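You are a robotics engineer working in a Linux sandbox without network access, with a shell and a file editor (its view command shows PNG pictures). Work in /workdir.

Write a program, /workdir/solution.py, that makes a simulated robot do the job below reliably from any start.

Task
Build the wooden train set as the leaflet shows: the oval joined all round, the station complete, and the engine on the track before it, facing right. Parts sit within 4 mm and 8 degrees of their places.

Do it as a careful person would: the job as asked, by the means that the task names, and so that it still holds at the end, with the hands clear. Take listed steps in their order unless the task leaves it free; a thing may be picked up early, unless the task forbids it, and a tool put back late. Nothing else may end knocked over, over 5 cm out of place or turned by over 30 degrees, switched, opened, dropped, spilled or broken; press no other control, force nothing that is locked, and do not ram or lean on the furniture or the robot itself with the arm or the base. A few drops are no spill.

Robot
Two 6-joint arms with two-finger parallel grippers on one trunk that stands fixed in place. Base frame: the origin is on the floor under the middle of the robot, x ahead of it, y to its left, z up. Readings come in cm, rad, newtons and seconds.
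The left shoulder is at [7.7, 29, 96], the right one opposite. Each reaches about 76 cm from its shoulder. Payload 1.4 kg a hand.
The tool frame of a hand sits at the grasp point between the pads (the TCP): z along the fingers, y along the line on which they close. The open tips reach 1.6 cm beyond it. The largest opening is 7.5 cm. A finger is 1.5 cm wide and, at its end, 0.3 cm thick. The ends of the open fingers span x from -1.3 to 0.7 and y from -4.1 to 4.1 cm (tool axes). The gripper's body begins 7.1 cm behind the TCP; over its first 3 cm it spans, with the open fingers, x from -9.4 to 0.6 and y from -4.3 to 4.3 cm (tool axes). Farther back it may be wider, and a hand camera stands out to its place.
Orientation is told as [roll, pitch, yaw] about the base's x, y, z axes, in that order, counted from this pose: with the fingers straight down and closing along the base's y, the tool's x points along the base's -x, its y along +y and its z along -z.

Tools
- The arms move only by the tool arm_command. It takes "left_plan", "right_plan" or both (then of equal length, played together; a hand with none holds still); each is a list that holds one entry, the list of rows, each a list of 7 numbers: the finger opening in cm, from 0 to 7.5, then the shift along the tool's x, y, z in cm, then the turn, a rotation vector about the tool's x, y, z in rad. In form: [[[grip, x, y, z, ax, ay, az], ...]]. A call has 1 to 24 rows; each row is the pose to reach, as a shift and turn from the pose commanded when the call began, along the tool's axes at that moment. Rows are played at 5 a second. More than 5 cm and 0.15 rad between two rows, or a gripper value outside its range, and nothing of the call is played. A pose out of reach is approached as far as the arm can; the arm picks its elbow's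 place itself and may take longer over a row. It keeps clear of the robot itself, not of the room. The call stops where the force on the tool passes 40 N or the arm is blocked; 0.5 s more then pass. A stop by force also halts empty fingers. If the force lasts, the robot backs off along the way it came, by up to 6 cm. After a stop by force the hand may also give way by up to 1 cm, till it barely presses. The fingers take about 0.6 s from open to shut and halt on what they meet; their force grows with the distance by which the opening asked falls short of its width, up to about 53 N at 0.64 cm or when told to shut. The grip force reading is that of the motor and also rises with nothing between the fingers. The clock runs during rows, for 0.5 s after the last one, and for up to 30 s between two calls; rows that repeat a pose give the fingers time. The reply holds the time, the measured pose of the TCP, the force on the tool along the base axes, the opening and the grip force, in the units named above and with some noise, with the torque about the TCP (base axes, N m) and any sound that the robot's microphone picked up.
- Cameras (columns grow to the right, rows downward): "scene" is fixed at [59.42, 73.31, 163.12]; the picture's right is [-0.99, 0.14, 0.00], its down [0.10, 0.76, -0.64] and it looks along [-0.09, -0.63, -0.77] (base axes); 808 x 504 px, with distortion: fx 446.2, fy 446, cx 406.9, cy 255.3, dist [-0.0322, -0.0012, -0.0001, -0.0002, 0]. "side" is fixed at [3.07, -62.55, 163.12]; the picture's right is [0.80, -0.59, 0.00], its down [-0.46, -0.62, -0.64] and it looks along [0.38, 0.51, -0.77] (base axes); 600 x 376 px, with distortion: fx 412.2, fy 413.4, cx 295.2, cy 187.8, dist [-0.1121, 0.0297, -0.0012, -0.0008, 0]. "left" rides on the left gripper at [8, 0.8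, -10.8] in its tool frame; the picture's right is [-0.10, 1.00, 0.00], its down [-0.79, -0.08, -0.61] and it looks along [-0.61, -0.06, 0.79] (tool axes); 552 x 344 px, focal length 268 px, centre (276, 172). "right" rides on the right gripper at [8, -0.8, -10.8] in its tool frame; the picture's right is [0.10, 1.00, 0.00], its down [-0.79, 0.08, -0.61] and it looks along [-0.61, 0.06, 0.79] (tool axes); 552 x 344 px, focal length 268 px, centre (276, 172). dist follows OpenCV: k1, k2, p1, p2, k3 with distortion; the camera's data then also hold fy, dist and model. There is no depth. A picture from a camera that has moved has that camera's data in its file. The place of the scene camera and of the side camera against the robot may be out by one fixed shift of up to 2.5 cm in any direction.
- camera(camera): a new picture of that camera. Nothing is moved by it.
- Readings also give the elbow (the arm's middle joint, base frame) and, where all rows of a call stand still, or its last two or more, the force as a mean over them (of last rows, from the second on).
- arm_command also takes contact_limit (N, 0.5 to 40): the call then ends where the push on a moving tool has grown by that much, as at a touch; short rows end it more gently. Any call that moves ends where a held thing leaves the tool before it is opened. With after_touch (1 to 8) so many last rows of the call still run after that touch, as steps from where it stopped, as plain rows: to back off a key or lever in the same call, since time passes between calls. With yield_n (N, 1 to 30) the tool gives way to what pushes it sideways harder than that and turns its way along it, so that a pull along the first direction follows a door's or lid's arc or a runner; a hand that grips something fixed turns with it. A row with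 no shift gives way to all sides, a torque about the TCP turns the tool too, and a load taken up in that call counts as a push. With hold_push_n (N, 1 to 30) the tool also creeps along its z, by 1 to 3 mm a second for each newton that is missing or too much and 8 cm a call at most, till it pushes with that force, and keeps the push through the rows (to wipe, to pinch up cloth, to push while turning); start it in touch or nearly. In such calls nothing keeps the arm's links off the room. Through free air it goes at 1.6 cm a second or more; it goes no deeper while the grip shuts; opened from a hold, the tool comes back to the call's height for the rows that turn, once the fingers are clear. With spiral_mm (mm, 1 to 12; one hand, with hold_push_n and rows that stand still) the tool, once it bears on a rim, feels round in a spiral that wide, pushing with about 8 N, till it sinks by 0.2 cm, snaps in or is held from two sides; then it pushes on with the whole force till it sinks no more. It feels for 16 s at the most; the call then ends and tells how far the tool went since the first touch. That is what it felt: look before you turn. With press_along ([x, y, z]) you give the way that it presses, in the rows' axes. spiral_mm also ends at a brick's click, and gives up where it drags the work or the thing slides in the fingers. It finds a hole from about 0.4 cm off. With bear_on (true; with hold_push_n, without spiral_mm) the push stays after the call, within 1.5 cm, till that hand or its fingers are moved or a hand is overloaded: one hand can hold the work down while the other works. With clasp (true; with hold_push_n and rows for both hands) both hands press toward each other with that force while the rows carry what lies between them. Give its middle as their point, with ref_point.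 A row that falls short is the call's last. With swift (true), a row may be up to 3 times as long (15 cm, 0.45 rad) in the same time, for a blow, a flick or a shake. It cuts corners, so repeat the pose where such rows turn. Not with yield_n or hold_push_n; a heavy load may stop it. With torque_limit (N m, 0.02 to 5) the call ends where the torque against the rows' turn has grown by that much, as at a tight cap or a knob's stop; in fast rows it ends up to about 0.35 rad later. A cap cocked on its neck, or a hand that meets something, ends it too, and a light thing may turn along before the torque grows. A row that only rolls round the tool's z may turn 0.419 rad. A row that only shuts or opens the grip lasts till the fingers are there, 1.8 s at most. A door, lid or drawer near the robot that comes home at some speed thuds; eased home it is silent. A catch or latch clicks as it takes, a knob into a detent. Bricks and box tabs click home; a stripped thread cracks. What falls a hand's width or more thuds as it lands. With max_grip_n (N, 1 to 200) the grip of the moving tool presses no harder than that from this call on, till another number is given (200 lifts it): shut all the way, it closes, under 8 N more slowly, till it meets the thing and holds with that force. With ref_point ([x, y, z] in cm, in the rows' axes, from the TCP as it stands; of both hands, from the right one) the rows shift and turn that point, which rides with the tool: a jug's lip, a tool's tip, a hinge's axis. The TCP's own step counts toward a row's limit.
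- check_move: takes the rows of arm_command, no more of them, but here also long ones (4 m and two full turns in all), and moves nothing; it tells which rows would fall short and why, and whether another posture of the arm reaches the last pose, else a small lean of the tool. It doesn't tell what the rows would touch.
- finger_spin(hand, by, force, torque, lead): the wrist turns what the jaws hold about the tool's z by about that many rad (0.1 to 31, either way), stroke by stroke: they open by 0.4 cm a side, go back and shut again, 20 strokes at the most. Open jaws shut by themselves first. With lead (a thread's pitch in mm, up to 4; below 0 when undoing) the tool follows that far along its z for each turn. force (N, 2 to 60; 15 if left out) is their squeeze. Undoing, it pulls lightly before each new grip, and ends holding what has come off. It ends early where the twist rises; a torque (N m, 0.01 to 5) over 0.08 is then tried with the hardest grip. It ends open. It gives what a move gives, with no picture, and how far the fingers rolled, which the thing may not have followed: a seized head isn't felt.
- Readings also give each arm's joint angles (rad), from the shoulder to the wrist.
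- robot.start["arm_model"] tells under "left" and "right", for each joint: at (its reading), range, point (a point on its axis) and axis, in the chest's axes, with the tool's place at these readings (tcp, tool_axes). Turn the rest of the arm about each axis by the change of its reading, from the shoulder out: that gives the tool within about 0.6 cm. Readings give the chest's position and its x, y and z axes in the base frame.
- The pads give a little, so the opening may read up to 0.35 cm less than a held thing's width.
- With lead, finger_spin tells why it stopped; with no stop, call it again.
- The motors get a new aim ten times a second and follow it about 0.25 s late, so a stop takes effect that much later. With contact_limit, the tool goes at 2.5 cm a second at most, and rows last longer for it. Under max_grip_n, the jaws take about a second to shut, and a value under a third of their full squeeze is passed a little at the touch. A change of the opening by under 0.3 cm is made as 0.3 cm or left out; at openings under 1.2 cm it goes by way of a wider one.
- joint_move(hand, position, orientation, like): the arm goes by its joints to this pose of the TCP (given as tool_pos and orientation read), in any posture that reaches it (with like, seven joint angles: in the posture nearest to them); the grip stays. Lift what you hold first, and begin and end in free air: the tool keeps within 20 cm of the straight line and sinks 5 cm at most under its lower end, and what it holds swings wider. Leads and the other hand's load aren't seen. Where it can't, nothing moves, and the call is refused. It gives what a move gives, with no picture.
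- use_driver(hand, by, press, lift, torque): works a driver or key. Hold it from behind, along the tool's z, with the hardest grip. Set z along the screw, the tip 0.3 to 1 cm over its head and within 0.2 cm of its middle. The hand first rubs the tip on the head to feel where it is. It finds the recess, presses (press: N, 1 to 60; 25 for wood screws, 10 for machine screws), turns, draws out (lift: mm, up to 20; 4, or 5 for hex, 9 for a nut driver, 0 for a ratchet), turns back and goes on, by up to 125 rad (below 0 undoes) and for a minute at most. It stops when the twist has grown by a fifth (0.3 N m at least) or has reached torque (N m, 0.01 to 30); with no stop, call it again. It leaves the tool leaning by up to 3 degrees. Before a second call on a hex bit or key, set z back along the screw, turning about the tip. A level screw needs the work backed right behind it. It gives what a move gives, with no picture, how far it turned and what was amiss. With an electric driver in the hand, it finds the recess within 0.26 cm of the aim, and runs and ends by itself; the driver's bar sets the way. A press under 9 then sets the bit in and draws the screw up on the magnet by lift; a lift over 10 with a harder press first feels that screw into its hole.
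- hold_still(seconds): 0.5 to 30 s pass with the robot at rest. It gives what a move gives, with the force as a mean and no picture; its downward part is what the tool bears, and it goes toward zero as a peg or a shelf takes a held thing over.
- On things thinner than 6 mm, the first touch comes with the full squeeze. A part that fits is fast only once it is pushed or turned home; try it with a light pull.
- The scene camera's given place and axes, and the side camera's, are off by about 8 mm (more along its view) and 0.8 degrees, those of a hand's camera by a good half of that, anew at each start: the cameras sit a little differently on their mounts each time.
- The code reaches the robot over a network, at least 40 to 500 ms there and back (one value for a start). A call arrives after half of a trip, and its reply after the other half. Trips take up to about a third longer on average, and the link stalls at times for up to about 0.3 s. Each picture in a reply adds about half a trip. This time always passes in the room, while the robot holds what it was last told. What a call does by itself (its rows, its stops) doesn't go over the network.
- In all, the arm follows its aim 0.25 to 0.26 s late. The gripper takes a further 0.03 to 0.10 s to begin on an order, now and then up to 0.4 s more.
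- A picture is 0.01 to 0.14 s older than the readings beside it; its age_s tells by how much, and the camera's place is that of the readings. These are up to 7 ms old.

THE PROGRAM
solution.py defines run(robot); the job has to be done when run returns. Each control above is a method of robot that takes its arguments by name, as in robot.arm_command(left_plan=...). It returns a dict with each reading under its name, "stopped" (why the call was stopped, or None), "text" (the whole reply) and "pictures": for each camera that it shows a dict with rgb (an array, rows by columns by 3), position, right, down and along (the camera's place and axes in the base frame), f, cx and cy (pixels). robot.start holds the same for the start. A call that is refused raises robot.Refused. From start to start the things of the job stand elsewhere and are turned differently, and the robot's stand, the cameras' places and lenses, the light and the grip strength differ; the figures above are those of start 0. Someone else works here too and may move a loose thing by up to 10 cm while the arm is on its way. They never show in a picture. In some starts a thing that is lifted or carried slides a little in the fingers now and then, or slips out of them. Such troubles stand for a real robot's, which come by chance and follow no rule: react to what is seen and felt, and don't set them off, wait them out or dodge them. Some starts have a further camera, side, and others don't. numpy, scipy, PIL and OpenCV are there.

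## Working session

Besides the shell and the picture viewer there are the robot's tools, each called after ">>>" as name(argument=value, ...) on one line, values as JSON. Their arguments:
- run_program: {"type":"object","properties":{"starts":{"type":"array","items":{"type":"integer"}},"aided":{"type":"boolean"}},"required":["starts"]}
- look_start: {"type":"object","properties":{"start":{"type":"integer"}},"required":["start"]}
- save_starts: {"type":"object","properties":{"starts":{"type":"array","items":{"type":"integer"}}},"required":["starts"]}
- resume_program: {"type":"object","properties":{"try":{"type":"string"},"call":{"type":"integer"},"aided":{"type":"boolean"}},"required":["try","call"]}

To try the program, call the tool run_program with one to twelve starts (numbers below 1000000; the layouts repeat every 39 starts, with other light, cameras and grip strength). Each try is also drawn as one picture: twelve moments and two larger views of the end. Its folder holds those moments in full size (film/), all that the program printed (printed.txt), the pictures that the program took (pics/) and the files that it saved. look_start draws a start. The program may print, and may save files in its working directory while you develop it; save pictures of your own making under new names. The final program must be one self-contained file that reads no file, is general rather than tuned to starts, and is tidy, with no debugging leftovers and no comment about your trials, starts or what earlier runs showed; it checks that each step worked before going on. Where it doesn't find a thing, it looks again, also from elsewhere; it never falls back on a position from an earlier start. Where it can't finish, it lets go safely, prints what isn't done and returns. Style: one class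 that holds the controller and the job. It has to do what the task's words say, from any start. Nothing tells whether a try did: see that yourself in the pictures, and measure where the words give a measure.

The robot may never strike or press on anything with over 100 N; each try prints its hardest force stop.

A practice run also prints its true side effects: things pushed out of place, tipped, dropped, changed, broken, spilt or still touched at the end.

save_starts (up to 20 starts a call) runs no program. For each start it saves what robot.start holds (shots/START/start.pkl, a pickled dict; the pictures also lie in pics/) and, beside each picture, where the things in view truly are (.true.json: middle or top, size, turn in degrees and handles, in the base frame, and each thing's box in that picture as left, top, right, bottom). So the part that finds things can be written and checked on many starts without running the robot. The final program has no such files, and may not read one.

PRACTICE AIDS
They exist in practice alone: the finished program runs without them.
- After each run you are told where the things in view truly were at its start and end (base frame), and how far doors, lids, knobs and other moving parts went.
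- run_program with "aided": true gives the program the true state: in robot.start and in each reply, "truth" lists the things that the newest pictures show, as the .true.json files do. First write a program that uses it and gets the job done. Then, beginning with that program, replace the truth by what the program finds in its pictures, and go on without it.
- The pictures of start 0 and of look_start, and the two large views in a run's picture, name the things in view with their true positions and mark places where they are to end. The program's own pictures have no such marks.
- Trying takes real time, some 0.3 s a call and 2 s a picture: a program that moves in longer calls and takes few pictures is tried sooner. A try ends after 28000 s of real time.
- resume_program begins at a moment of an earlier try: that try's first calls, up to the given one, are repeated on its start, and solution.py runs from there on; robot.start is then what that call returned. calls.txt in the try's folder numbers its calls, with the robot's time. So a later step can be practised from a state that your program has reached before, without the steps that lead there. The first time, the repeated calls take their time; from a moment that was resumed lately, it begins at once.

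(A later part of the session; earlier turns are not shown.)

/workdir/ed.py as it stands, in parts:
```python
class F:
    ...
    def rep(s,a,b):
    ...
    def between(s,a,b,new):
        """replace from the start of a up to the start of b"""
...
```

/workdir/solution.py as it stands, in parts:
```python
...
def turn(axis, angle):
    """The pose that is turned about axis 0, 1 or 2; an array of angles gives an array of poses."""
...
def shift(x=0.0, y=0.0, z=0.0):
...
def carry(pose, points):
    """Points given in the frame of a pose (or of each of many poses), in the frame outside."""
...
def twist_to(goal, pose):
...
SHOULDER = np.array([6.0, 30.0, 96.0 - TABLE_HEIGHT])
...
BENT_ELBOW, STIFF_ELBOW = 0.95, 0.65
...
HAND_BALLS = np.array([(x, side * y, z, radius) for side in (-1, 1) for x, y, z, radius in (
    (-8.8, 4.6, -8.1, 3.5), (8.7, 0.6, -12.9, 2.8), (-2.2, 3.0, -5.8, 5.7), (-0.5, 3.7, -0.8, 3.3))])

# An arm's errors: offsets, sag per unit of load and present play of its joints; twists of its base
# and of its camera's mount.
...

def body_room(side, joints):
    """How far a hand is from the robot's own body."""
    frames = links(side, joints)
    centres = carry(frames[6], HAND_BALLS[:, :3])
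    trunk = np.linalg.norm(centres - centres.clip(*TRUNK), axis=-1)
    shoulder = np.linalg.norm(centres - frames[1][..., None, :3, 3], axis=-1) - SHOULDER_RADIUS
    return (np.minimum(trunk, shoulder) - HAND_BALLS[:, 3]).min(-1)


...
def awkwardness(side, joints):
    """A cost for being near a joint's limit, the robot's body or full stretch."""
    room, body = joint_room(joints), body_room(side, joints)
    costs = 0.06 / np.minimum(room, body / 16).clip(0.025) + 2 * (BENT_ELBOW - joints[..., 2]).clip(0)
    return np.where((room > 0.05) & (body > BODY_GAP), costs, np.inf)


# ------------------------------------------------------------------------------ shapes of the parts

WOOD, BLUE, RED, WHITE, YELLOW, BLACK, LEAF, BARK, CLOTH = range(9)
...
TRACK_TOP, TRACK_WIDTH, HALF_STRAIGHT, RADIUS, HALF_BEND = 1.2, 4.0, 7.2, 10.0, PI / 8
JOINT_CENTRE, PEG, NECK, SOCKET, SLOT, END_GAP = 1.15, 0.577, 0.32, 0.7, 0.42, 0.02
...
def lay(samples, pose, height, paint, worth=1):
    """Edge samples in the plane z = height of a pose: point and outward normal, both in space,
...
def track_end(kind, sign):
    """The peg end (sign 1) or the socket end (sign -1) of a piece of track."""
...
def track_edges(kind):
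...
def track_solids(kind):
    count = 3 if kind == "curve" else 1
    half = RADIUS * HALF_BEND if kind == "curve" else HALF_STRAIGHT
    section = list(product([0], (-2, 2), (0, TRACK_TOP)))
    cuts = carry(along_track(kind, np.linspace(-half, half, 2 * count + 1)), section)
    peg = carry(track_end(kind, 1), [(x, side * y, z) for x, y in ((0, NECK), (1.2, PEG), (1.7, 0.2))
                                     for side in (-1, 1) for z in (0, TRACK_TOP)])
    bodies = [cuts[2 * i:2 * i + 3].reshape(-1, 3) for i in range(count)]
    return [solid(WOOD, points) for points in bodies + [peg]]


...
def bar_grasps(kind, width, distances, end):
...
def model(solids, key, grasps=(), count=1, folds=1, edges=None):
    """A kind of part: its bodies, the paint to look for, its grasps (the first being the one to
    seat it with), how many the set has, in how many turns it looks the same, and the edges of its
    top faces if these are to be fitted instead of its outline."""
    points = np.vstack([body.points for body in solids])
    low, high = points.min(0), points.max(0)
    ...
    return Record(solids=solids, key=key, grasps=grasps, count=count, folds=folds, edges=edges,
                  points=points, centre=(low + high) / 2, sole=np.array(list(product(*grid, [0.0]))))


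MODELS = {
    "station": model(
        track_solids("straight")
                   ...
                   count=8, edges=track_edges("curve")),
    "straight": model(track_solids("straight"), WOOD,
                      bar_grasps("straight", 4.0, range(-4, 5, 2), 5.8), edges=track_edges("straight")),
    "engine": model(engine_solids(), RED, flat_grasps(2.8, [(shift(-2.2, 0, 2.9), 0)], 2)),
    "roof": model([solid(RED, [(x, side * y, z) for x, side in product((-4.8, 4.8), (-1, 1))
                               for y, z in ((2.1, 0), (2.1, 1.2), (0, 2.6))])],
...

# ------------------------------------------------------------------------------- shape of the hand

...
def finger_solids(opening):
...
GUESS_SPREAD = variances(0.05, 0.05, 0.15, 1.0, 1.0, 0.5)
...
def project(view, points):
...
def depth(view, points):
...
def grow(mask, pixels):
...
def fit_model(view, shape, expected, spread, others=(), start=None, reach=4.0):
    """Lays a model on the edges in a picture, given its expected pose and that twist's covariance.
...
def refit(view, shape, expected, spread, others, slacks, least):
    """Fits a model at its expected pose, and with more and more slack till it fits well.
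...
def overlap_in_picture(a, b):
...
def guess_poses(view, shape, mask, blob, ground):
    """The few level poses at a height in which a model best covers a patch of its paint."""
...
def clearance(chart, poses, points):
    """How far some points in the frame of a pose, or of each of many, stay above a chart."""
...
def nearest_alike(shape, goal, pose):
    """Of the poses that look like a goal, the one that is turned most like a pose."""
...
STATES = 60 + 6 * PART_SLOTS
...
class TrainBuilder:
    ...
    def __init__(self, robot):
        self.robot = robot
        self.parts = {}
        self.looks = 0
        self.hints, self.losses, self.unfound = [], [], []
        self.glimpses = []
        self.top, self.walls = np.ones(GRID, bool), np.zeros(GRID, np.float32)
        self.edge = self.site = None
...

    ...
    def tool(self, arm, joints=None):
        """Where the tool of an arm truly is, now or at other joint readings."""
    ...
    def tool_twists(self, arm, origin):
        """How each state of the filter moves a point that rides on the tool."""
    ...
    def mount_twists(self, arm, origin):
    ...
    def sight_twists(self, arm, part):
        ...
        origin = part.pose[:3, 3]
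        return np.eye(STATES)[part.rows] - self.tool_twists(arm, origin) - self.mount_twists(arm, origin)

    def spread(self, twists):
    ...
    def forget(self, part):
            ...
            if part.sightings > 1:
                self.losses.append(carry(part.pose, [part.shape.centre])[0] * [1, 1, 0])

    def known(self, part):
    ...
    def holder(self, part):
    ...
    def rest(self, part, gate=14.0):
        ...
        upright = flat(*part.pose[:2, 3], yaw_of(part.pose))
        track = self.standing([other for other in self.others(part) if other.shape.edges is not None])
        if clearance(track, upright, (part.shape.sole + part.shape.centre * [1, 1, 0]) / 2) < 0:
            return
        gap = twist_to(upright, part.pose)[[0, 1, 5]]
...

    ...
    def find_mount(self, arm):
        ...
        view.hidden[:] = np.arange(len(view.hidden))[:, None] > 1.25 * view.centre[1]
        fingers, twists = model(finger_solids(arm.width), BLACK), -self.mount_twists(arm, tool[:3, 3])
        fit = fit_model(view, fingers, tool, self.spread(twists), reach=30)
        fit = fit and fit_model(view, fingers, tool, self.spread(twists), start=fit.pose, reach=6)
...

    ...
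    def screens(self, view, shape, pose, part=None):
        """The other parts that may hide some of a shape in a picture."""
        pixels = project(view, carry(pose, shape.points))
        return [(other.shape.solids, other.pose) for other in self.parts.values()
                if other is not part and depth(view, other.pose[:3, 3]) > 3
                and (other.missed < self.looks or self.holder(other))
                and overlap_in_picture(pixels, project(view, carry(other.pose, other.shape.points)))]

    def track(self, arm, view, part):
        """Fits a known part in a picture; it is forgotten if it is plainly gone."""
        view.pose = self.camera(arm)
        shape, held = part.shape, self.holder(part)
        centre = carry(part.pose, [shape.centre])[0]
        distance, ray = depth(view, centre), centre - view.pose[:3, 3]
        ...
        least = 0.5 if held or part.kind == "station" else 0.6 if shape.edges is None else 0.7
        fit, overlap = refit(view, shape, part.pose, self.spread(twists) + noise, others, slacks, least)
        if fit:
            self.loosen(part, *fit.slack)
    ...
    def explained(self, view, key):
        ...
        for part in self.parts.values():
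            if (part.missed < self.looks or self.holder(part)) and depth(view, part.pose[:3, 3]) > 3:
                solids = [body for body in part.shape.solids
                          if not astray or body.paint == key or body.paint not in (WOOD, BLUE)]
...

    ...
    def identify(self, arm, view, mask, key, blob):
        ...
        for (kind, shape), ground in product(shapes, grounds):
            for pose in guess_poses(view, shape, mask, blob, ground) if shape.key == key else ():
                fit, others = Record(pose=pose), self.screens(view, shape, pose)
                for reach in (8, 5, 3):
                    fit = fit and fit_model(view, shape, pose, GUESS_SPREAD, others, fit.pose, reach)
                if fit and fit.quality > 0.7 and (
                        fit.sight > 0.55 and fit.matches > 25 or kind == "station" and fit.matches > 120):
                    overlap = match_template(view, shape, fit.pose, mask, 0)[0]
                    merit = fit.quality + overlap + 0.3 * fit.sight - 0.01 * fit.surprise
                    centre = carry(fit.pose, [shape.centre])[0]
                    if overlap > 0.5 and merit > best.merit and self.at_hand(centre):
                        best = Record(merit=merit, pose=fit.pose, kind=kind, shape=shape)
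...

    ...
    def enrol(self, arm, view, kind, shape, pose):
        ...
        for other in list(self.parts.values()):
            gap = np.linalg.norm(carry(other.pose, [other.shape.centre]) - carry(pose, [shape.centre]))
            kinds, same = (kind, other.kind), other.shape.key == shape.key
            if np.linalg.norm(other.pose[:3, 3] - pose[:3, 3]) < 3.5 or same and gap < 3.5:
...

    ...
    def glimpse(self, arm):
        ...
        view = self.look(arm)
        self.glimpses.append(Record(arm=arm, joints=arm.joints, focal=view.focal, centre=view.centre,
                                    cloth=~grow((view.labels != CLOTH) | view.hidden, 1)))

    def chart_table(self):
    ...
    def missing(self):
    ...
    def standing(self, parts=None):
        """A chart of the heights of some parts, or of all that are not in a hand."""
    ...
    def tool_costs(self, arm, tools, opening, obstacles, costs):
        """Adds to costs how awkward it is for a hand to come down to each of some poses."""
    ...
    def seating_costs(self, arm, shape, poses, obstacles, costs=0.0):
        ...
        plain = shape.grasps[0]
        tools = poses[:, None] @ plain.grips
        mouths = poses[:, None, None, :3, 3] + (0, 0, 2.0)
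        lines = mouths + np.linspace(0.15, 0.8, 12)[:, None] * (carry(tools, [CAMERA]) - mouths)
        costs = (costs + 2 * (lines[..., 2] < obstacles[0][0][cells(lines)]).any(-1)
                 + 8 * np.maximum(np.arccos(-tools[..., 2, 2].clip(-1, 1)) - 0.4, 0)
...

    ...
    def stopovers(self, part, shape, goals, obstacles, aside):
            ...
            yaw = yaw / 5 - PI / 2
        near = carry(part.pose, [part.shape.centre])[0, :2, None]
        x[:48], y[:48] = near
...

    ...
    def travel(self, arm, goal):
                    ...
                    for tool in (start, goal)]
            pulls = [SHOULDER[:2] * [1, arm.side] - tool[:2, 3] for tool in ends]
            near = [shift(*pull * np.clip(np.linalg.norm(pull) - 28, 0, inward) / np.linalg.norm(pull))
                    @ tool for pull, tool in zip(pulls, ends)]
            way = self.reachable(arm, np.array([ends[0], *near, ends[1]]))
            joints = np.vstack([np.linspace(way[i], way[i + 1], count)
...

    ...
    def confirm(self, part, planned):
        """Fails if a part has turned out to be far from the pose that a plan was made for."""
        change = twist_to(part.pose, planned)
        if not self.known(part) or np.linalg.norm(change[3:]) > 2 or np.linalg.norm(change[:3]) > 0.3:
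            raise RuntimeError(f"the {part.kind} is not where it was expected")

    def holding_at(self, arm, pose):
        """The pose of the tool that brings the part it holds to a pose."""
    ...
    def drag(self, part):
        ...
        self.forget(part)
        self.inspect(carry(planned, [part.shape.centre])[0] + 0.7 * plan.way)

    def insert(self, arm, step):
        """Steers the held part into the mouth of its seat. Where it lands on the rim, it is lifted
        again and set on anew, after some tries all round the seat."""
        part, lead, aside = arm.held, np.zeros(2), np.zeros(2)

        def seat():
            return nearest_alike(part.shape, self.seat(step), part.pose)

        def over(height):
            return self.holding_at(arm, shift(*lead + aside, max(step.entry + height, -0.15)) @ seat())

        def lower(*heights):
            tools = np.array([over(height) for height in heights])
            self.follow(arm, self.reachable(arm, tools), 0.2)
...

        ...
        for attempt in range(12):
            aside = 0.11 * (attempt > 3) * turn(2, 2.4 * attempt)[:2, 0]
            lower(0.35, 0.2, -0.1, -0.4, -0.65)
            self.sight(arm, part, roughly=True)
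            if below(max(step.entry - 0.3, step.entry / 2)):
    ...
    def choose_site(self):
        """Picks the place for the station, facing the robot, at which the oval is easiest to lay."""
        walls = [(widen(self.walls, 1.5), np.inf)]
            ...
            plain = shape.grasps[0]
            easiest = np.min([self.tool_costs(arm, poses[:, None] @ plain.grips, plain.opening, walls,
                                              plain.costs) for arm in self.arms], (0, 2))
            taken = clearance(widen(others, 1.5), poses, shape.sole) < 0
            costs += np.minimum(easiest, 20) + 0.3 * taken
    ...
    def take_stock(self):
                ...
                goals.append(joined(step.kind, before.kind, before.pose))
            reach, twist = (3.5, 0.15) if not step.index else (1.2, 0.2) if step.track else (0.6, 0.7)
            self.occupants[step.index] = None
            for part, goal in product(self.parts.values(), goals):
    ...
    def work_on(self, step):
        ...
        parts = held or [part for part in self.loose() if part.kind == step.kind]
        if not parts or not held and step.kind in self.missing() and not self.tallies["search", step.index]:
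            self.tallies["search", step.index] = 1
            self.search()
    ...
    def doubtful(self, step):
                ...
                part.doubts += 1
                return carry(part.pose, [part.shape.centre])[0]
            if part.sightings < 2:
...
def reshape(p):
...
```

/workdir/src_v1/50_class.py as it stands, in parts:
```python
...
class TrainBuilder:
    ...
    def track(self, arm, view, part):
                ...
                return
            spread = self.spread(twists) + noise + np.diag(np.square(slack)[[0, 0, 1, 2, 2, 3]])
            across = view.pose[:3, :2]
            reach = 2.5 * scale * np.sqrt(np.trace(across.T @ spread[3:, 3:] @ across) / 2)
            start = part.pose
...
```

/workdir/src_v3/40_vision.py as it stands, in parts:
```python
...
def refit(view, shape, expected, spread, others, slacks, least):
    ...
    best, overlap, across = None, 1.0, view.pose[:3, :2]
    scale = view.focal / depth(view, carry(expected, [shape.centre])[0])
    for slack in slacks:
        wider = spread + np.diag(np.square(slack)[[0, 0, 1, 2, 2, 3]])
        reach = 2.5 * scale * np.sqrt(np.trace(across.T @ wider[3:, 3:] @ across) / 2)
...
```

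```bash
cd /workdir && cat src/40_vision.py src/45_leaflet.py
```

```text
# --------------------------------------------------------------------------------------- pictures

GUESS_SPREAD = variances(0.05, 0.05, 0.15, 1.0, 1.0, 0.5)
SEAT_SPREAD = variances(0.02, 0.02, 0.04, 0.25, 0.25, 0.1)


def cloth_colour(rgb):
    """The usual colour of the table's green cloth in a picture, or None if it shows too little."""
    pixels = cv2.blur(rgb, (5, 5))[::3, ::3].reshape(-1, 3).astype(np.float32)
    green = (pixels[:, 1] > 1.1 * pixels[:, [0, 2]].max(1)) & (pixels[:, 1] > 25)
    return np.median(pixels[green], 0) if green.mean() > 0.1 else None


def paint_labels(colour):
    """The paint of each pixel of a picture that is balanced on the cloth; -1 for none."""
    red, green, blue = cv2.split(colour + 6)
    warm, cold = np.log(red / green), np.log(blue / green)
    rules = {
        RED: ((warm > 0.55) & (cold > -0.25) | (warm > 0.9)) & (red > 60),
        YELLOW: (warm > 0) & (warm < 0.5) & (cold < -0.74) & (red > 90),
        WOOD: (warm > 0.02) & (warm < 0.55) & (cold < -0.22) & (red > 50),
        BLUE: (cold > warm + 0.04) & (cold > -0.05) & (green > 65),
        WHITE: (abs(warm - 0.04) < 0.16) & (cold > -0.2) & (green > 120),
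        LEAF: (warm < -0.46) & (green > 45),
        CLOTH: (warm < -0.1) & (cold < -0.18) & (green > 30),
        BLACK: green < 70,
    }
    return np.select(list(rules.values()), list(rules), -1).astype(np.int8)


def project(view, points):
    local = (points - view.pose[:3, 3]) @ view.pose[:3, :3]
    return view.focal * local[..., :2] / np.maximum(local[..., 2:], 0.5) + view.centre


def rays(view, pixels):
    """Directions through pixels, scaled to a depth of 1."""
    local = np.c_[(np.atleast_2d(pixels) - view.centre) / view.focal, np.ones(np.size(pixels) // 2)]
    return local @ view.pose[:3, :3].T


def depth(view, points):
    return (points - view.pose[:3, 3]) @ view.pose[:3, 2]


def at_height(view, pixel, height):
    """Where the ray through a pixel comes down to a height."""
    ray, eye = rays(view, pixel)[0], view.pose[:3, 3]
    return eye + ray * (height - eye[2]) / min(ray[2], -0.05)


def lookup(image, pixels, outside):
    """The values of an image at pixels."""
    column, row = np.moveaxis(np.rint(pixels).astype(int), -1, 0)
    inside = (column > 1) & (row > 1) & (column < image.shape[1] - 2) & (row < image.shape[0] - 2)
    return np.where(inside, image[row * inside, column * inside], outside)


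def entry_depths(view, solids, pose, pixels):
    """For each pixel and each solid, the depth at which the ray enters it, or infinity."""
    planes = np.vstack([body.planes for body in solids])
    starts = np.cumsum([0] + [len(body.planes) for body in solids[:-1]])
    eye = carry(inverse(pose), [view.pose[:3, 3]])[0]
    rate = rays(view, pixels) @ pose[:3, :3] @ planes[:, :3].T
    crossing = -(planes[:, :3] @ eye + planes[:, 3]) / np.where(rate == 0, 1e-9, rate)
    enter = np.maximum.reduceat(np.where(rate < 0, crossing, -np.inf), starts, 1)
    leave = np.minimum.reduceat(np.where(rate >= 0, crossing, np.inf), starts, 1)
    return np.where((enter < leave) & (enter > 0), enter, np.inf)


def fill(canvas, pixels, value):
    hull = cv2.convexHull(np.rint(np.clip(pixels, -3000, 3000) * 8).astype(np.int32))
    cv2.fillConvexPoly(canvas, hull, value, shift=3)


def grow(mask, pixels):
    return cv2.dilate(mask.astype(np.uint8), np.ones((2 * pixels + 1,) * 2, np.uint8)) > 0


def cover(view, solids, pose):
    """The mask of the pixels that solids cover."""
    canvas = np.zeros(view.labels.shape, np.uint8)
    for body in solids:
        fill(canvas, project(view, carry(pose, body.points)), 1)
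    return canvas > 0


def outline(view, solids, pose):
    """The edges that solids show where their outlines part one paint from another."""
    found = []
    for index, body in enumerate(solids):
        points = carry(pose, body.points)
        pixels = project(view, points)
        ring = cv2.convexHull(pixels.astype(np.float32), returnPoints=False).ravel()
        ring = np.r_[ring, ring[0]]
        spans = np.diff(pixels[ring], axis=0)
        lengths = np.linalg.norm(spans, axis=1) + 1e-9
        ends = np.cumsum(lengths)
        marks = np.arange(1.0, ends[-1], max(2.0, ends[-1] / 140))
        side = np.searchsorted(ends, marks)
        rest = ((ends[side] - marks) / lengths[side])[:, None]
        found.append(np.c_[rest * points[ring[side]] + (1 - rest) * points[ring[side + 1]],
                           spans[side][:, ::-1] * [1, -1] / lengths[side, None],
                           np.full(len(side), index)])
    found = np.vstack(found)
    points, normals, owners = found[:, :3], found[:, 3:5], found[:, 5].astype(int)
    paints = np.array([body.paint for body in solids])
    if len(solids) > 1:
        pixels, others = project(view, points), owners[:, None] != np.arange(len(solids))
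        before = entry_depths(view, solids, pose, pixels) < depth(view, points)[:, None] - 0.04
        beside = np.isfinite(entry_depths(view, solids, pose, pixels + 1.5 * normals))
        keep = ~(others & (before | beside & (paints == paints[owners, None]))).any(1)
        points, normals, owners = points[keep], normals[keep], owners[keep]
    return points, normals, paints[owners], np.ones(len(points))


def model_edges(view, shape, pose):
    """Points on the edges that a model shows: with normals in the picture, paints and worth."""
    if shape.edges is None:
        return outline(view, shape.solids, pose)
    edges = shape.edges[::1 + int(depth(view, pose[:3, 3]) > 28)]
    points = carry(pose, edges[:, :3])
    tangents = np.cross([0, 0, 1], edges[:, 3:6]) @ pose[:3, :3].T
    pixels = project(view, points)
    normals = (project(view, points + 0.01 * tangents) - pixels)[:, ::-1] * [-1, 1]
    normals /= np.linalg.norm(normals, axis=1, keepdims=True) + 1e-12
    keep = entry_depths(view, shape.solids[-2:], pose, pixels).min(1) > depth(view, points) - 0.25
    return points[keep], normals[keep], edges[keep, 6].astype(int), edges[keep, 7]


def in_sight(view, points, others):
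    """Which points are in the picture and not behind the gripper or others (solids and pose)."""
    pixels, depths = project(view, points), depth(view, points)
    seen = ~lookup(view.hidden, pixels, True) & (depths > 3)
    for solids, pose in others:
        if seen.any():
            seen[seen] = entry_depths(view, solids, pose, pixels[seen]).min(1) > depths[seen] - 0.25
    return seen


def best_peaks(slope, offsets, allowed, reach):
    """In each row of slopes, the offset of the allowed peak that is both high and near, or NaN."""
    before, here, after = slope[:, :-2], slope[:, 1:-1], slope[:, 2:]
    peaks = (here >= before) & (here > after) & (here > 4.5) & (abs(offsets) <= reach) & allowed
    merit = np.where(peaks, np.sqrt(abs(here)) * np.exp(-0.7 * (offsets / reach) ** 2), 0)
    best = np.arange(len(slope)), merit.argmax(1)
    bend = np.minimum(before[best] - 2 * here[best] + after[best], -1e-6)
    fine = offsets[best[1]] + 0.25 * (before[best] - after[best]) / bend
    return np.where(merit[best] > 0, fine, np.nan)


def find_edges(view, points, normals, paints, reach):
    """Along each normal, how far off the paint ends in the picture; NaN where it does not.

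    Top faces and black end where their mix falls, other paints at any change of colour, though
    leaves not at a mere shadow. Shaded wood may be no brighter than the cloth; it then ends where
    its hue does."""
    pixels = project(view, points)
    least = PAINT_LEAST[(depth(view, points) < HAND_SHADOW).astype(int), paints]
    steps = np.arange(-np.ceil(reach) - 3, np.ceil(reach) + 3.1, 0.5)
    grid = (pixels[:, None] + steps[:, None] * normals[:, None]).astype(np.float32)
    aside = (0.8 * normals[:, None, ::-1] * [1, -1]).astype(np.float32)
    colours = sum(cv2.remap(view.colour, grid + k * aside, None, cv2.INTER_LINEAR,
                            borderMode=cv2.BORDER_REPLICATE) for k in (-1, 0, 1)) / 3
    level = np.einsum("nsc,nc->ns", colours, PAINT_MIX[paints])
    falls = (colours[:, 2:-4] - colours[:, 4:-2]) @ TONES.T
    slope = np.where(np.isin(paints, (WOOD, BLUE, BLACK))[:, None],
                     level[:, 2:-4] - level[:, 4:-2], np.linalg.norm(falls, axis=2))
    painted = level[:, 1:-7] > least[:, None]
    hue = np.log((colours[..., 0] + 6) / (colours[..., 1] + 6))
    painted &= (paints != LEAF)[:, None] | (hue[:, 6:-2] - hue[:, 2:-6] > 0.06)
    found = best_peaks(slope, steps[4:-4], painted, reach)
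    shaded = painted & (level[:, 1:-7] < SHADED_WOOD) & (paints == WOOD)[:, None]
    return np.where(np.isnan(found), best_peaks(falls[..., 1], steps[4:-4], shaded, reach), found)


def edge_motion(view, points, normals, origin):
    """How far edges move along their normals in the picture for unit twists at an origin."""
    pull = np.c_[normals * view.focal, -((project(view, points) - view.centre) * normals).sum(1)]
    pull = pull @ view.pose[:3, :3].T / depth(view, points)[:, None]
    return np.c_[np.cross(points - origin, pull), pull]


def fit_model(view, shape, expected, spread, others=(), start=None, reach=4.0):
    """Lays a model on the edges in a picture, given its expected pose and that twist's covariance.

    Gives the pose, what the edges alone say about it (information and pull, for twists from the
    expected pose), the share of the edges in sight and the share of those that were found."""
    pose = expected if start is None else start
    prior = np.linalg.inv(block_diag(spread, 0.2 ** 2))
    swell = 0.0
    for reach in np.maximum(reach * np.array([1, 0.8, 0.55, 0.35, 0.2]), 1.6):
        points, normals, paints, worth = model_edges(view, shape, pose)
        seen = in_sight(view, points, others)
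        if seen.sum() < 12:
            return None
        sight, worth = worth[seen].sum() / worth.sum(), worth[seen]
        points, normals, paints = points[seen], normals[seen], paints[seen]
        offsets = find_edges(view, points, normals, paints, reach)
        found = np.isfinite(offsets)
        if found.sum() < 8:
            return Record(pose=pose, sight=sight, quality=0.0, matches=0, surprise=0.0)
        motion = np.c_[edge_motion(view, points, normals, pose[:3, 3]), np.ones(len(points))][found]
        here = np.r_[twist_to(pose, expected), 0]
        wanted = offsets[found] + motion @ here
        twist = np.r_[here[:6], swell]
        for scale in np.maximum(reach * np.array([0.5, 0.3, 0.2, 0.15]), 0.3):
            weights = 1 / (1 + ((wanted - motion @ twist) / scale) ** 2) ** 2 / 0.45 ** 2
            information = motion.T @ (weights[:, None] * motion)
            pull = motion.T @ (weights * wanted)
            twist = np.linalg.solve(information + prior, pull)
        pose, swell = nudge(expected, twist[:6]), twist[6]
    matches = worth[found][abs(wanted - motion @ twist) < 0.7]
    share = information[:6, 6] / (information[6, 6] + prior[6, 6])
    return Record(pose=pose, information=information[:6, :6] - np.outer(share, information[6, :6]),
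                  pull=pull[:6] - share * pull[6], sight=sight, matches=len(matches),
                  quality=matches.sum() / worth.sum(),
                  surprise=twist[:6] @ prior[:6, :6] @ twist[:6])


def match_template(view, shape, pose, mask, reach):
    """Slides the key paint of a model over a mask of that paint, by up to reach pixels.

    Gives how well they overlap at best and the pose, at the same height, for that place."""
    bodies = sorted(shape.solids, key=lambda body: -depth(view, carry(pose, body.points)).mean())
    corners = project(view, carry(pose, shape.points))
    low = np.floor(corners.min(0)).astype(int) - 4
    size = np.ceil(corners.max(0)).astype(int) + 5 - low
    if size.max() > 500:
        return 0.0, pose
    canvas = np.zeros(size[::-1], np.uint8)
    for body in bodies:
        fill(canvas, project(view, carry(pose, body.points)) - low, int(body.paint == shape.key))
    window = np.array([[1, 0, reach - low[0]], [0, 1, reach - low[1]]], np.float32)
    painted, clear = (cv2.warpAffine(image.astype(np.uint8), window, tuple(size + 2 * reach),
                                     flags=cv2.INTER_NEAREST) for image in (mask, ~view.hidden))
    common, around, visible = (
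        cv2.matchTemplate(image, template.astype(np.uint8), cv2.TM_CCORR)
        for image, template in ((painted, canvas), (painted, grow(canvas, 3)), (clear, canvas)))
    overlap = common / (0.85 * visible + 0.15 * canvas.sum() + around - common + 1)
    row, column = np.unravel_index(overlap.argmax(), overlap.shape)
    centre = carry(pose, [shape.centre])[0]
    moved = at_height(view, project(view, centre) + [column - reach, row - reach], centre[2])
    return overlap.max(), shift(*moved - centre) @ pose


def refit(view, shape, expected, spread, others, slacks, least):
    """Fits a model at its expected pose, and with more and more slack till it fits well.

    Gives the best fit that has the least quality, or None, and how well its paint overlapped."""
    best, overlap, across = None, None, view.pose[:3, :2]
    scale, mask = view.focal / depth(view, carry(expected, [shape.centre])[0]), view.labels == shape.key
    for slack in slacks:
        wider = spread + np.diag(np.square(slack)[[0, 0, 1, 2, 2, 3]])
        reach = 2.5 * scale * np.sqrt(np.trace(across.T @ wider[3:, 3:] @ across) / 2)
        for searching in (False, True)[:1 + (reach > 5 and len(slacks) > 1)]:
            start = expected
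            if searching:
                overlap, start = match_template(view, shape, expected, mask, min(int(reach), 60))
            fit = fit_model(view, shape, expected, wider, others, start, np.clip(reach, 3, 6))
            if fit and fit.quality > least and fit.matches > 20 and fit.surprise < 30:
                best, fit.slack, least = fit, slack, fit.quality + 0.12
                if fit.quality > 0.78:
                    return best, overlap
    return best, match_template(view, shape, expected, mask, 5)[0] if overlap is None else overlap


def bare_share(view, shape, pose):
    """How much of the place that a part should cover shows cloth, track or platform instead."""
    labels = view.labels[cover(view, shape.solids, pose) & ~view.hidden]
    return np.isin(labels, list({CLOTH, WOOD, BLUE} - {shape.key})).sum() / (len(labels) + 1)


def blobs(mask, ground, unknown):
    """The connected patches of a mask that have cloth round a good part of their border."""
    count, index, boxes, centres = cv2.connectedComponentsWithStats(mask.astype(np.uint8))
    for label in range(1, count):
        left, top, width, height, area = boxes[label]
        if area >= 25:
            rim = 5 + min(int(np.sqrt(area) / 10), 12)
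            window = np.s_[max(top - rim, 0):top + height + rim,
                           max(left - rim, 0):left + width + rim]
            patch = index[window] == label
            border = grow(patch, rim) & ~grow(patch, rim - 3) & ~unknown[window]
            if ground[window][border].sum() > 0.3 * border.sum():
                yield Record(centre=centres[label], area=area, size=max(width, height))


def overlap_in_picture(a, b):
    return (a.min(0) < b.max(0)).all() and (b.min(0) < a.max(0)).all()


def guess_poses(view, shape, mask, blob, ground):
    """The few level poses at a height in which a model best covers a patch of its paint."""
    place = at_height(view, blob.centre, ground + shape.centre[2])
    size = np.ptp(shape.points, axis=0).max() * view.focal / depth(view, place)
    if (np.linalg.norm(place - view.pose[:3, 3]) > SIGHT or not 0.3 * size < blob.size < 2.5 * size
            or blob.area < 0.04 * size ** 2):
        return []

    def matches(pose, yaws, reach):
        poses = pose @ shift(*shape.centre) @ turn(2, yaws) @ shift(*-shape.centre)
        found = [match_template(view, shape, pose, mask, int(reach * size) + 4) for pose in poses]
        return map(np.array, zip(*found))

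    yaws = np.arange(0, 2 * PI / shape.folds if shape.folds < ROUND else 0.1, PI / 12)
    overlaps, poses = matches(shift(*place - shape.centre), yaws, 0.4)
    peaks = overlaps >= np.maximum(np.roll(overlaps, 1), np.roll(overlaps, -1)).clip(0.45)
    guesses = []
    for pose in poses[peaks][np.argsort(-overlaps[peaks])[:3]]:
        for step in (0.1, 0.05):
            closer, finer = matches(pose, [0, -step, step], step)
            pose = finer[closer.argmax()]
        guesses.append(pose)
    return guesses


# --------------------------------------------------------------------- charts of the table from above

CELL, CORNER, GRID = 0.25, np.array([-10.0, -90.0]), (480, 720)


def cells(points):
    """The rows and columns of the chart under points."""
    index = np.rint((points[..., :2] - CORNER) / CELL).astype(int)
    return index[..., 0].clip(0, GRID[0] - 1), index[..., 1].clip(0, GRID[1] - 1)


def seen_from_above(view, mask):
    """A mask of a picture, laid on the table."""
    to_world = np.array([[0, CELL, CORNER[0]], [CELL, 0, CORNER[1]], [0, 0, 0]])
    to_world[:, 2] -= view.pose[:3, 3]
    lens = np.array([[view.focal, 0, view.centre[0]], [0, view.focal, view.centre[1]], [0, 0, 1]])
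    chart = cv2.warpPerspective(mask.astype(np.uint8), lens @ view.pose[:3, :3].T @ to_world,
                                GRID[::-1], flags=cv2.INTER_NEAREST | cv2.WARP_INVERSE_MAP)
    near = np.zeros(GRID, np.uint8)
    ahead = view.pose[:3, 3] + 20 * view.pose[:3, 2]
    cv2.circle(near, tuple(map(int, cells(ahead)[::-1])), int(52 / CELL), 1, -1)
    return (chart & near) > 0


def relief(placed):
    """A chart of the heights of some shapes, each given with its pose."""
    bodies = [carry(pose, body.points) for shape, pose in placed for body in shape.solids]
    chart = np.zeros(GRID, np.float32)
    for points in sorted(bodies, key=lambda points: points[:, 2].max()):
        fill(chart, ((points[:, :2] - CORNER) / CELL)[:, ::-1], points[:, 2].max())
    return chart


def widen(chart, margin):
    size = 2 * round(margin / CELL) + 1
    return cv2.dilate(chart, cv2.getStructuringElement(cv2.MORPH_ELLIPSE, (size, size)))


def with_headroom(chart):
    """A chart in which what is tall enough to be knocked over counts as a little taller."""
    return chart + np.float32(0.8) * (chart > 4)


def clearance(chart, poses, points):
    """How far some points in the frame of a pose, or of each of many, stay above a chart."""
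    points = carry(poses, points)
    return (points[..., 2] - chart[cells(points)]).min(-1)


# ------------------------------------------------------------------------------------ the leaflet

JOINT_SLACK, ENTRY_SLACK, POST_TOP = 0.045, 0.075, PLATFORM_TOP - HOLE_DEPTH + 6.0


def joined(kind, previous, pose, slack=JOINT_SLACK):
    """The pose of a piece of track that goes straight on from the peg of another."""
    return pose @ track_end(previous, 1) @ shift(slack) @ inverse(track_end(kind, -1))


def leaflet():
    """The steps in their order. Each has a kind of part, its pose in the station's frame, and the
    height over that pose at which it enters its seat."""
    steps = [("station", np.eye(4), 0.0)]
    for kind in ["curve"] * 4 + ["straight"] + ["curve"] * 4:
        steps.append((kind, joined(kind, *steps[-1][:2]), TRACK_TOP))
    steps.append(("engine", shift(z=TRACK_TOP - GROOVE), GROOVE))
    holes = (SIGNAL_HOLE,) + TREE_HOLES + POST_HOLES
    for kind, hole in zip(("signal", "tree", "tree", "post", "post"), holes):
        steps.append((kind, shift(*hole, PLATFORM_TOP - HOLE_DEPTH), HOLE_DEPTH))
    steps.append(("roof", shift(0, POST_HOLES[0][1], POST_TOP - ROOF_SOCKET), ROOF_SOCKET))
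    return [Record(index=index, kind=kind, shape=MODELS[kind], pose=pose, entry=entry,
                   track=kind in ("curve", "straight"))
            for index, (kind, pose, entry) in enumerate(steps)]


STEPS = leaflet()
OVAL = STEPS[:10]


def alike(shape, pose):
    """The poses in which a part looks the same as in a given one."""
    return pose @ turn(2, 2 * PI * np.arange(shape.folds) / shape.folds)


def joint_centre(kind, sign):
    """The middle of the peg (sign 1) or the socket (sign -1) of a piece of track."""
    return track_end(kind, sign) @ shift(JOINT_CENTRE)


def laid_on(anchors, targets):
    """The motion on the table that lays two points as well as it can on two others."""
    (x, y), (u, v) = (points[1, :2] - points[0, :2] for points in (anchors, targets))
    return (flat(*targets.mean(0)[:2], np.arctan2(v, u) - np.arctan2(y, x))
            @ shift(*-anchors.mean(0)[:2]))


def nearest_alike(shape, goal, pose):
    """Of the poses that look like a goal, the one that is turned most like a pose."""
    if shape.folds == ROUND:
        return shift(*goal[:3, 3]) @ turn(2, yaw_of(pose))
    goals = alike(shape, goal)
    return goals[abs(wrap(yaw_of(goals) - yaw_of(pose))).argmin()]


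def misfit(shape, pose, goal):
    """How far a part is from a goal: sideways, in height, in its turn and in its tilt."""
    goal = nearest_alike(shape, goal, pose)
    ends = np.outer((-1, 1), (0.3 * np.ptp(shape.points[:, 0]), 0, 0))
    gaps = carry(pose, ends) - carry(goal, ends)
    return Record(side=np.linalg.norm(gaps[:, :2], axis=1).max(), height=gaps[:, 2].max(),
                  middle=np.linalg.norm(gaps[:, :2].mean(0)),
                  yaw=abs(wrap(yaw_of(pose) - yaw_of(goal))),
                  tilt=np.arccos(min(pose[2, 2], 1.0)))
```

```bash
cd /workdir && cat build.py ed.py dev/drop.py dev/main.py | head -150; cat resume.txt 2>/dev/null; awk 'length>100 {print FILENAME": "FNR": "length}' src/*.py
```

```text
import glob,sys,re
src=''.join(open(f).read() for f in sorted(glob.glob('/workdir/src/*.py')))
open('/workdir/core.py','w').write(src)
if len(sys.argv)>1:
    if sys.argv[1]=='final': open('/workdir/solution.py','w').write(''.join(l for l in src.splitlines(True) if not l.rstrip().endswith('# dev')))
    else: open('/workdir/solution.py','w').write(src+'\n\n'+'\n\n'.join(open(f'/workdir/dev/{n}.py').read() for n in sys.argv[1:]))
class F:
    def __init__(s,n):
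        import glob;s.p=glob.glob('/workdir/src/'+n+'*')[0];s.s=open(s.p).read()
    def rep(s,a,b):
        assert s.s.count(a)==1,(s.s.count(a),a);s.s=s.s.replace(a,b);open(s.p,'w').write(s.s);return s
    def between(s,a,b,new):
        """replace from the start of a up to the start of b"""
        assert s.s.count(a)==1,(s.s.count(a),a);i=s.s.index(a);j=s.s.index(b,i+1) if b else len(s.s);s.s=s.s[:i]+new+s.s[j:];open(s.p,'w').write(s.s);return s
class Dev(Dev):
    """lets parts fall, to practise finding them again"""
    DROPS={11:(14,32,3,.5,.3),12:(2,8,5,.6,-.5),13:(-20,30,3,.6,.8),14:(-1,19.5,4,.5,1.2),15:(26,16,3,.5,-.6)}
    def insert(s,arm,step):
        if step.index in s.DROPS and not s.tallies['drop',step.index]:
            s.tallies['drop',step.index]=1;x,y,z,tilt,yaw=s.DROPS[step.index]
            p=carry(s.site,[(x,y,z)])[0];T=s.holding_at(arm,shift(*p)@turn(2,yaw)@turn(1,-tilt)@turn(2,-yaw+yaw_of(arm.held.pose)))
            s.travel(arm,T);s.say('DROP',step.kind,p);s.grip(arm,5.5);s.robot.hold_still(seconds=2);s.grip(arm,0.0)
            raise RuntimeError('dropped on purpose')
        return super().insert(arm,step)
def run(robot):
    import contextlib
    b=Dev(Rec(robot));cv2.setNumThreads(1)
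    with open('log.txt','w',buffering=1) as f, contextlib.redirect_stdout(f):
        try:
            if robot.start['time_s']>0: b.load(open('/workdir/resume.txt').read().strip());b.carry_on()
            else: b.build()
        except Exception: traceback.print_exc(file=sys.stdout)
        b.save()
        if b.site is not None: b.report()
    L=open('log.txt').read().splitlines()
    print(sum('Setback' in l for l in L),'retries;',L[-2][:100] if 'Error' in L[-2] else '',L[-1][:330])
/workdir/runs/036_start26/S0374.pkl
src/20_arm.py: 23: 101
src/20_arm.py: 108: 102
src/30_models.py: 101: 101
src/30_models.py: 166: 101
src/30_models.py: 179: 104
src/40_vision.py: 252: 104
src/40_vision.py: 318: 102
src/50_class.py: 83: 105
src/50_class.py: 155: 102
src/50_class.py: 192: 102
src/50_class.py: 222: 101
src/50_class.py: 251: 104
src/50_class.py: 301: 101
src/50_class.py: 338: 101
src/50_class.py: 340: 106
src/50_class.py: 357: 103
src/50_class.py: 446: 101
src/60_work.py: 236: 103
src/60_work.py: 270: 102
src/60_work.py: 324: 101
src/60_work.py: 432: 103
src/60_work.py: 491: 101
src/60_work.py: 500: 102
src/60_work.py: 514: 102
src/60_work.py: 579: 108
src/60_work.py: 595: 135
src/60_work.py: 611: 115
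```

```bash
cd /workdir && cp -r src src_v6 && cat > p2.py <<'EOF'
from ed import F
F('20').rep("""    (-8.8, 4.6, -8.1, 3.5), (8.7, 0.6, -12.9, 2.8), (-2.2, 3.0, -5.8, 5.7), (-0.5, 3.7, -0.8, 3.3))])
""","""    (-8.8, 4.6, -8.1, 3.5), (8.7, 0.6, -12.9, 2.8),
    (-2.2, 3.0, -5.8, 5.7), (-0.5, 3.7, -0.8, 3.3))])
""").rep("""    costs = 0.06 / np.minimum(room, body / 16).clip(0.025) + 2 * (BENT_ELBOW - joints[..., 2]).clip(0)
""","""    stretch = (BENT_ELBOW - joints[..., 2]).clip(0)
    costs = 0.06 / np.minimum(room, body / 16).clip(0.025) + 2 * stretch
""")
F('30').rep("""    peg = carry(track_end(kind, 1), [(x, side * y, z) for x, y in ((0, NECK), (1.2, PEG), (1.7, 0.2))
                                     for side in (-1, 1) for z in (0, TRACK_TOP)])
""","""    peg = carry(track_end(kind, 1), [(x, side * y, z) for side in (-1, 1) for z in (0, TRACK_TOP)
                                     for x, y in ((0, NECK), (1.2, PEG), (1.7, 0.2))])
""").rep("""                  points=points, centre=(low + high) / 2, sole=np.array(list(product(*grid, [0.0]))))
""","""                  points=points, centre=(low + high) / 2,
                  sole=np.array(list(product(*grid, [0.0]))))
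""").rep("""    "straight": model(track_solids("straight"), WOOD,
                      bar_grasps("straight", 4.0, range(-4, 5, 2), 5.8), edges=track_edges("straight")),
""","""    "straight": model(track_solids("straight"), WOOD,
                      bar_grasps("straight", 4.0, range(-4, 5, 2), 5.8),
                      edges=track_edges("straight")),
""").rep("# ------------------------------------------------------------------------------ shapes of the parts","# ---------------------------------------------------------------------------- shapes of the parts").rep("# ------------------------------------------------------------------------------- shape of the hand","# ------------------------------------------------------------------------------ shape of the hand")
F('40').rep("""    scale, mask = view.focal / depth(view, carry(expected, [shape.centre])[0]), view.labels == shape.key
""","""    scale = view.focal / depth(view, carry(expected, [shape.centre])[0])
    mask = view.labels == shape.key
""").rep("# --------------------------------------------------------------------- charts of the table from above","# ----------------------------------------------------------------- charts of the table from above")
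F('50').rep("""        return np.eye(STATES)[part.rows] - self.tool_twists(arm, origin) - self.mount_twists(arm, origin)
""","""        return (np.eye(STATES)[part.rows] - self.tool_twists(arm, origin)
                - self.mount_twists(arm, origin))
""").rep("""        track = self.standing([other for other in self.others(part) if other.shape.edges is not None])
        if clearance(track, upright, (part.shape.sole + part.shape.centre * [1, 1, 0]) / 2) < 0:
""","""        track = [other for other in self.others(part) if other.shape.edges is not None]
        inner_sole = (part.shape.sole + part.shape.centre * [1, 1, 0]) / 2
        if clearance(self.standing(track), upright, inner_sole) < 0:
""").rep("""        fingers, twists = model(finger_solids(arm.width), BLACK), -self.mount_twists(arm, tool[:3, 3])
""","""        fingers = model(finger_solids(arm.width), BLACK)
        twists = -self.mount_twists(arm, tool[:3, 3])
""").rep("""        pixels = project(view, carry(pose, shape.points))
        return [(other.shape.solids, other.pose) for other in self.parts.values()
                if other is not part and depth(view, other.pose[:3, 3]) > 3
                and (other.missed < self.looks or self.holder(other))
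                and overlap_in_picture(pixels, project(view, carry(other.pose, other.shape.points)))]
""","""        pixels = project(view, carry(pose, shape.points))
        return [(other.shape.solids, other.pose) for other in self.others(part)
                if self.present(view, other)
                and boxes_meet(pixels, project(view, carry(other.pose, other.shape.points)))]

    def present(self, view, part):
        \"\"\"Whether a part is before the camera, and has not just been sought there in vain.\"\"\"
        return depth(view, part.pose[:3, 3]) > 3 and (part.missed < self.looks or self.holder(part))
""").rep("""            if (part.missed < self.looks or self.holder(part)) and depth(view, part.pose[:3, 3]) > 3:
""","""            if self.present(view, part):
""").rep("""        fit, overlap = refit(view, shape, part.pose, self.spread(twists) + noise, others, slacks, least)
""","""        spread = self.spread(twists) + noise
        fit, overlap = refit(view, shape, part.pose, spread, others, slacks, least)
""").rep("""                if fit and fit.quality > 0.7 and (
                        fit.sight > 0.55 and fit.matches > 25 or kind == "station" and fit.matches > 120):
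""","""                if fit and fit.quality > 0.7 and (fit.sight > 0.55 and fit.matches > 25
                                                  or kind == "station" and fit.matches > 120):
""").rep("""            for pose in guess_poses(view, shape, mask, blob, ground) if shape.key == key else ():
                fit, others = Record(pose=pose), self.screens(view, shape, pose)
                for reach in (8, 5, 3):
                    fit = fit and fit_model(view, shape, pose, GUESS_SPREAD, others, fit.pose, reach)
""","""            for pose in guess_poses(view, shape, mask, blob, ground) if shape.key == key else ():
                fit = fit_guess(view, shape, pose, self.screens(view, shape, pose))
""").rep("""            gap = np.linalg.norm(carry(other.pose, [other.shape.centre]) - carry(pose, [shape.centre]))
""","""            gap = np.linalg.norm(middle(other.shape, other.pose) - middle(shape, pose))
""").rep("""        self.glimpses.append(Record(arm=arm, joints=arm.joints, focal=view.focal, centre=view.centre,
                                    cloth=~grow((view.labels != CLOTH) | view.hidden, 1)))
""","""        cloth = ~grow((view.labels != CLOTH) | view.hidden, 1)
        self.glimpses.append(
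            Record(arm=arm, joints=arm.joints, focal=view.focal, centre=view.centre, cloth=cloth))
""").rep("carry(part.pose, [part.shape.centre])[0] * [1, 1, 0]","middle(part.shape, part.pose) * [1, 1, 0]"
).rep("centre = carry(part.pose, [shape.centre])[0]","centre = middle(shape, part.pose)"
).rep("""                    centre = carry(fit.pose, [shape.centre])[0]
""","""                    centre = middle(shape, fit.pose)
""").rep("""        self.hints, self.losses, self.unfound = [], [], []
        self.glimpses = []
""","""        self.glimpses, self.hints, self.losses, self.unfound = [], [], [], []
""")
F('40').rep("def overlap_in_picture(a, b):\n","def boxes_meet(a, b):\n    \"\"\"Whether the boxes round two sets of pixels overlap.\"\"\"\n"
).rep("depth(view, carry(expected, [shape.centre])[0])","depth(view, middle(shape, expected))"
).rep("centre = carry(pose, [shape.centre])[0]","centre = middle(shape, pose)"
).rep("""def match_template(view""","""def fit_guess(view, shape, guess, others):
    \"\"\"Fits a model from a rough guess at its pose, in ever narrower searches.\"\"\"
    fit = Record(pose=guess)
    for reach in (8, 5, 3):
        fit = fit and fit_model(view, shape, guess, GUESS_SPREAD, others, fit.pose, reach)
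    return fit


def match_template(view""")
F('30').rep('''MODELS = {
''','''def middle(shape, pose):
    return carry(pose, [shape.centre])[0]


MODELS = {
''')
F('60').rep("""            pulls = [SHOULDER[:2] * [1, arm.side] - tool[:2, 3] for tool in ends]
            near = [shift(*pull * np.clip(np.linalg.norm(pull) - 28, 0, inward) / np.linalg.norm(pull))
                    @ tool for pull, tool in zip(pulls, ends)]
""","""            near = [drawn_in(arm.side, tool, inward) for tool in ends]
""").rep("""        change = twist_to(part.pose, planned)
        if not self.known(part) or np.linalg.norm(change[3:]) > 2 or np.linalg.norm(change[:3]) > 0.3:
""","""        turned, moved = np.linalg.norm(twist_to(part.pose, planned).reshape(2, 3), axis=1)
        if not self.known(part) or moved > 2 or turned > 0.3:
""").between("""        \"\"\"Steers the held part into the mouth of its seat.""","""        def lower(*heights):""",
"""        \"\"\"Steers the held part into the mouth of its seat. Where it lands on the rim, it is lifted
        again and set on anew; after some tries it is lifted higher and set on all round the seat.\"\"\"
        part, lead, aside = arm.held, np.zeros(2), np.zeros(2)

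        def seat():
            return nearest_alike(part.shape, self.seat(step), part.pose)

        def over(height):
            above = shift(*lead + aside, max(step.entry + height, -0.15))
            return self.holding_at(arm, above @ seat())

""").rep("""            aside = 0.11 * (attempt > 3) * turn(2, 2.4 * attempt)[:2, 0]
            lower(0.35, 0.2, -0.1, -0.4, -0.65)
""","""            aside = (0.07 + 0.008 * attempt) * (attempt > 3) * turn(2, 2.4 * attempt)[:2, 0]
            lower(0.35 if attempt < 3 else 0.6, 0.2, -0.1, -0.4, -0.65)
""").rep("after some tries it is lifted higher and set on all round the seat.","after some tries from higher up and all round the seat."
).rep('''"""Picks the place for the station, facing the robot, at which the oval is easiest to lay."""''','''"""Picks the place for the station, facing the robot, where the oval is easiest to lay."""'''
).rep("""            easiest = np.min([self.tool_costs(arm, poses[:, None] @ plain.grips, plain.opening, walls,
                                              plain.costs) for arm in self.arms], (0, 2))
""","""            tools = poses[:, None] @ plain.grips
            easiest = np.min([self.tool_costs(arm, tools, plain.opening, walls, plain.costs)
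                              for arm in self.arms], (0, 2))
""").rep("""            reach, twist = (3.5, 0.15) if not step.index else (1.2, 0.2) if step.track else (0.6, 0.7)
""","""            reach, twist = (1.2, 0.2) if step.track else (0.6, 0.7) if step.index else (3.5, 0.15)
""").rep("""        if not parts or not held and step.kind in self.missing() and not self.tallies["search", step.index]:
""","""        short = not held and step.kind in self.missing()
        if not parts or short and not self.tallies["search", step.index]:
""").rep("near = carry(part.pose, [part.shape.centre])[0, :2, None]","near = middle(part.shape, part.pose)[:2, None]"
).rep("carry(planned, [part.shape.centre])[0]","middle(part.shape, planned)"
).rep("return carry(part.pose, [part.shape.centre])[0]","return middle(part.shape, part.pose)")
F('20').rep('''def body_room(side, joints):''','''def drawn_in(side, tool, most):
    """A pose of the tool, moved toward the shoulder by up to some way if it is far out."""
    pull = SHOULDER[:2] * [1, side] - tool[:2, 3]
    away = np.linalg.norm(pull)
    return shift(*pull * np.clip(away - 28, 0, most) / away) @ tool


def body_room(side, joints):''')
EOF
python3 p2.py && python3 build.py final && awk 'length>100 {print FILENAME": "FNR": "length}' solution.py; wc -l solution.py; python3 -m pyflakes solution.py 2>&1 | head; python3 -m pycodestyle --max-line-length=100 solution.py 2>&1 | head -20; grep -n "middle" solution.py | head -40; grep -n "overlap_in_picture" -r --include=*.py . | grep -v "^./src_v\|^./runs" | head
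```

```text
2135 solution.py
python3.13: No module named pyflakes
python3.13: No module named pycodestyle
278:    """The pose on the centre line of a piece of track at a distance from its middle."""
380:def middle(shape, pose):
728:    centre = middle(shape, pose)
738:    scale = view.focal / depth(view, middle(shape, expected))
891:    """The middle of the peg (sign 1) or the socket (sign -1) of a piece of track."""
916:                  middle=np.linalg.norm(gaps[:, :2].mean(0)),
1062:                self.losses.append(middle(part.shape, part.pose) * [1, 1, 0])
1151:        centre = middle(shape, part.pose)
1265:                    centre = middle(shape, fit.pose)
1279:            gap = np.linalg.norm(middle(other.shape, other.pose) - middle(shape, pose))
1536:        near = middle(part.shape, part.pose)[:2, None]
1800:        self.inspect(middle(part.shape, planned) + 0.7 * plan.way)
1996:                way = off.side + 0.05 if step is OVAL[-2] and not self.occupants[9] else off.middle
2023:                return middle(part.shape, part.pose)
./p2.py:41:                and overlap_in_picture(pixels, project(view, carry(other.pose, other.shape.points)))]
./p2.py:80:F('40').rep("def overlap_in_picture(a, b):\n","def boxes_meet(a, b):\n    \"\"\"Whether the boxes round two sets of pixels overlap.\"\"\"\n"
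```

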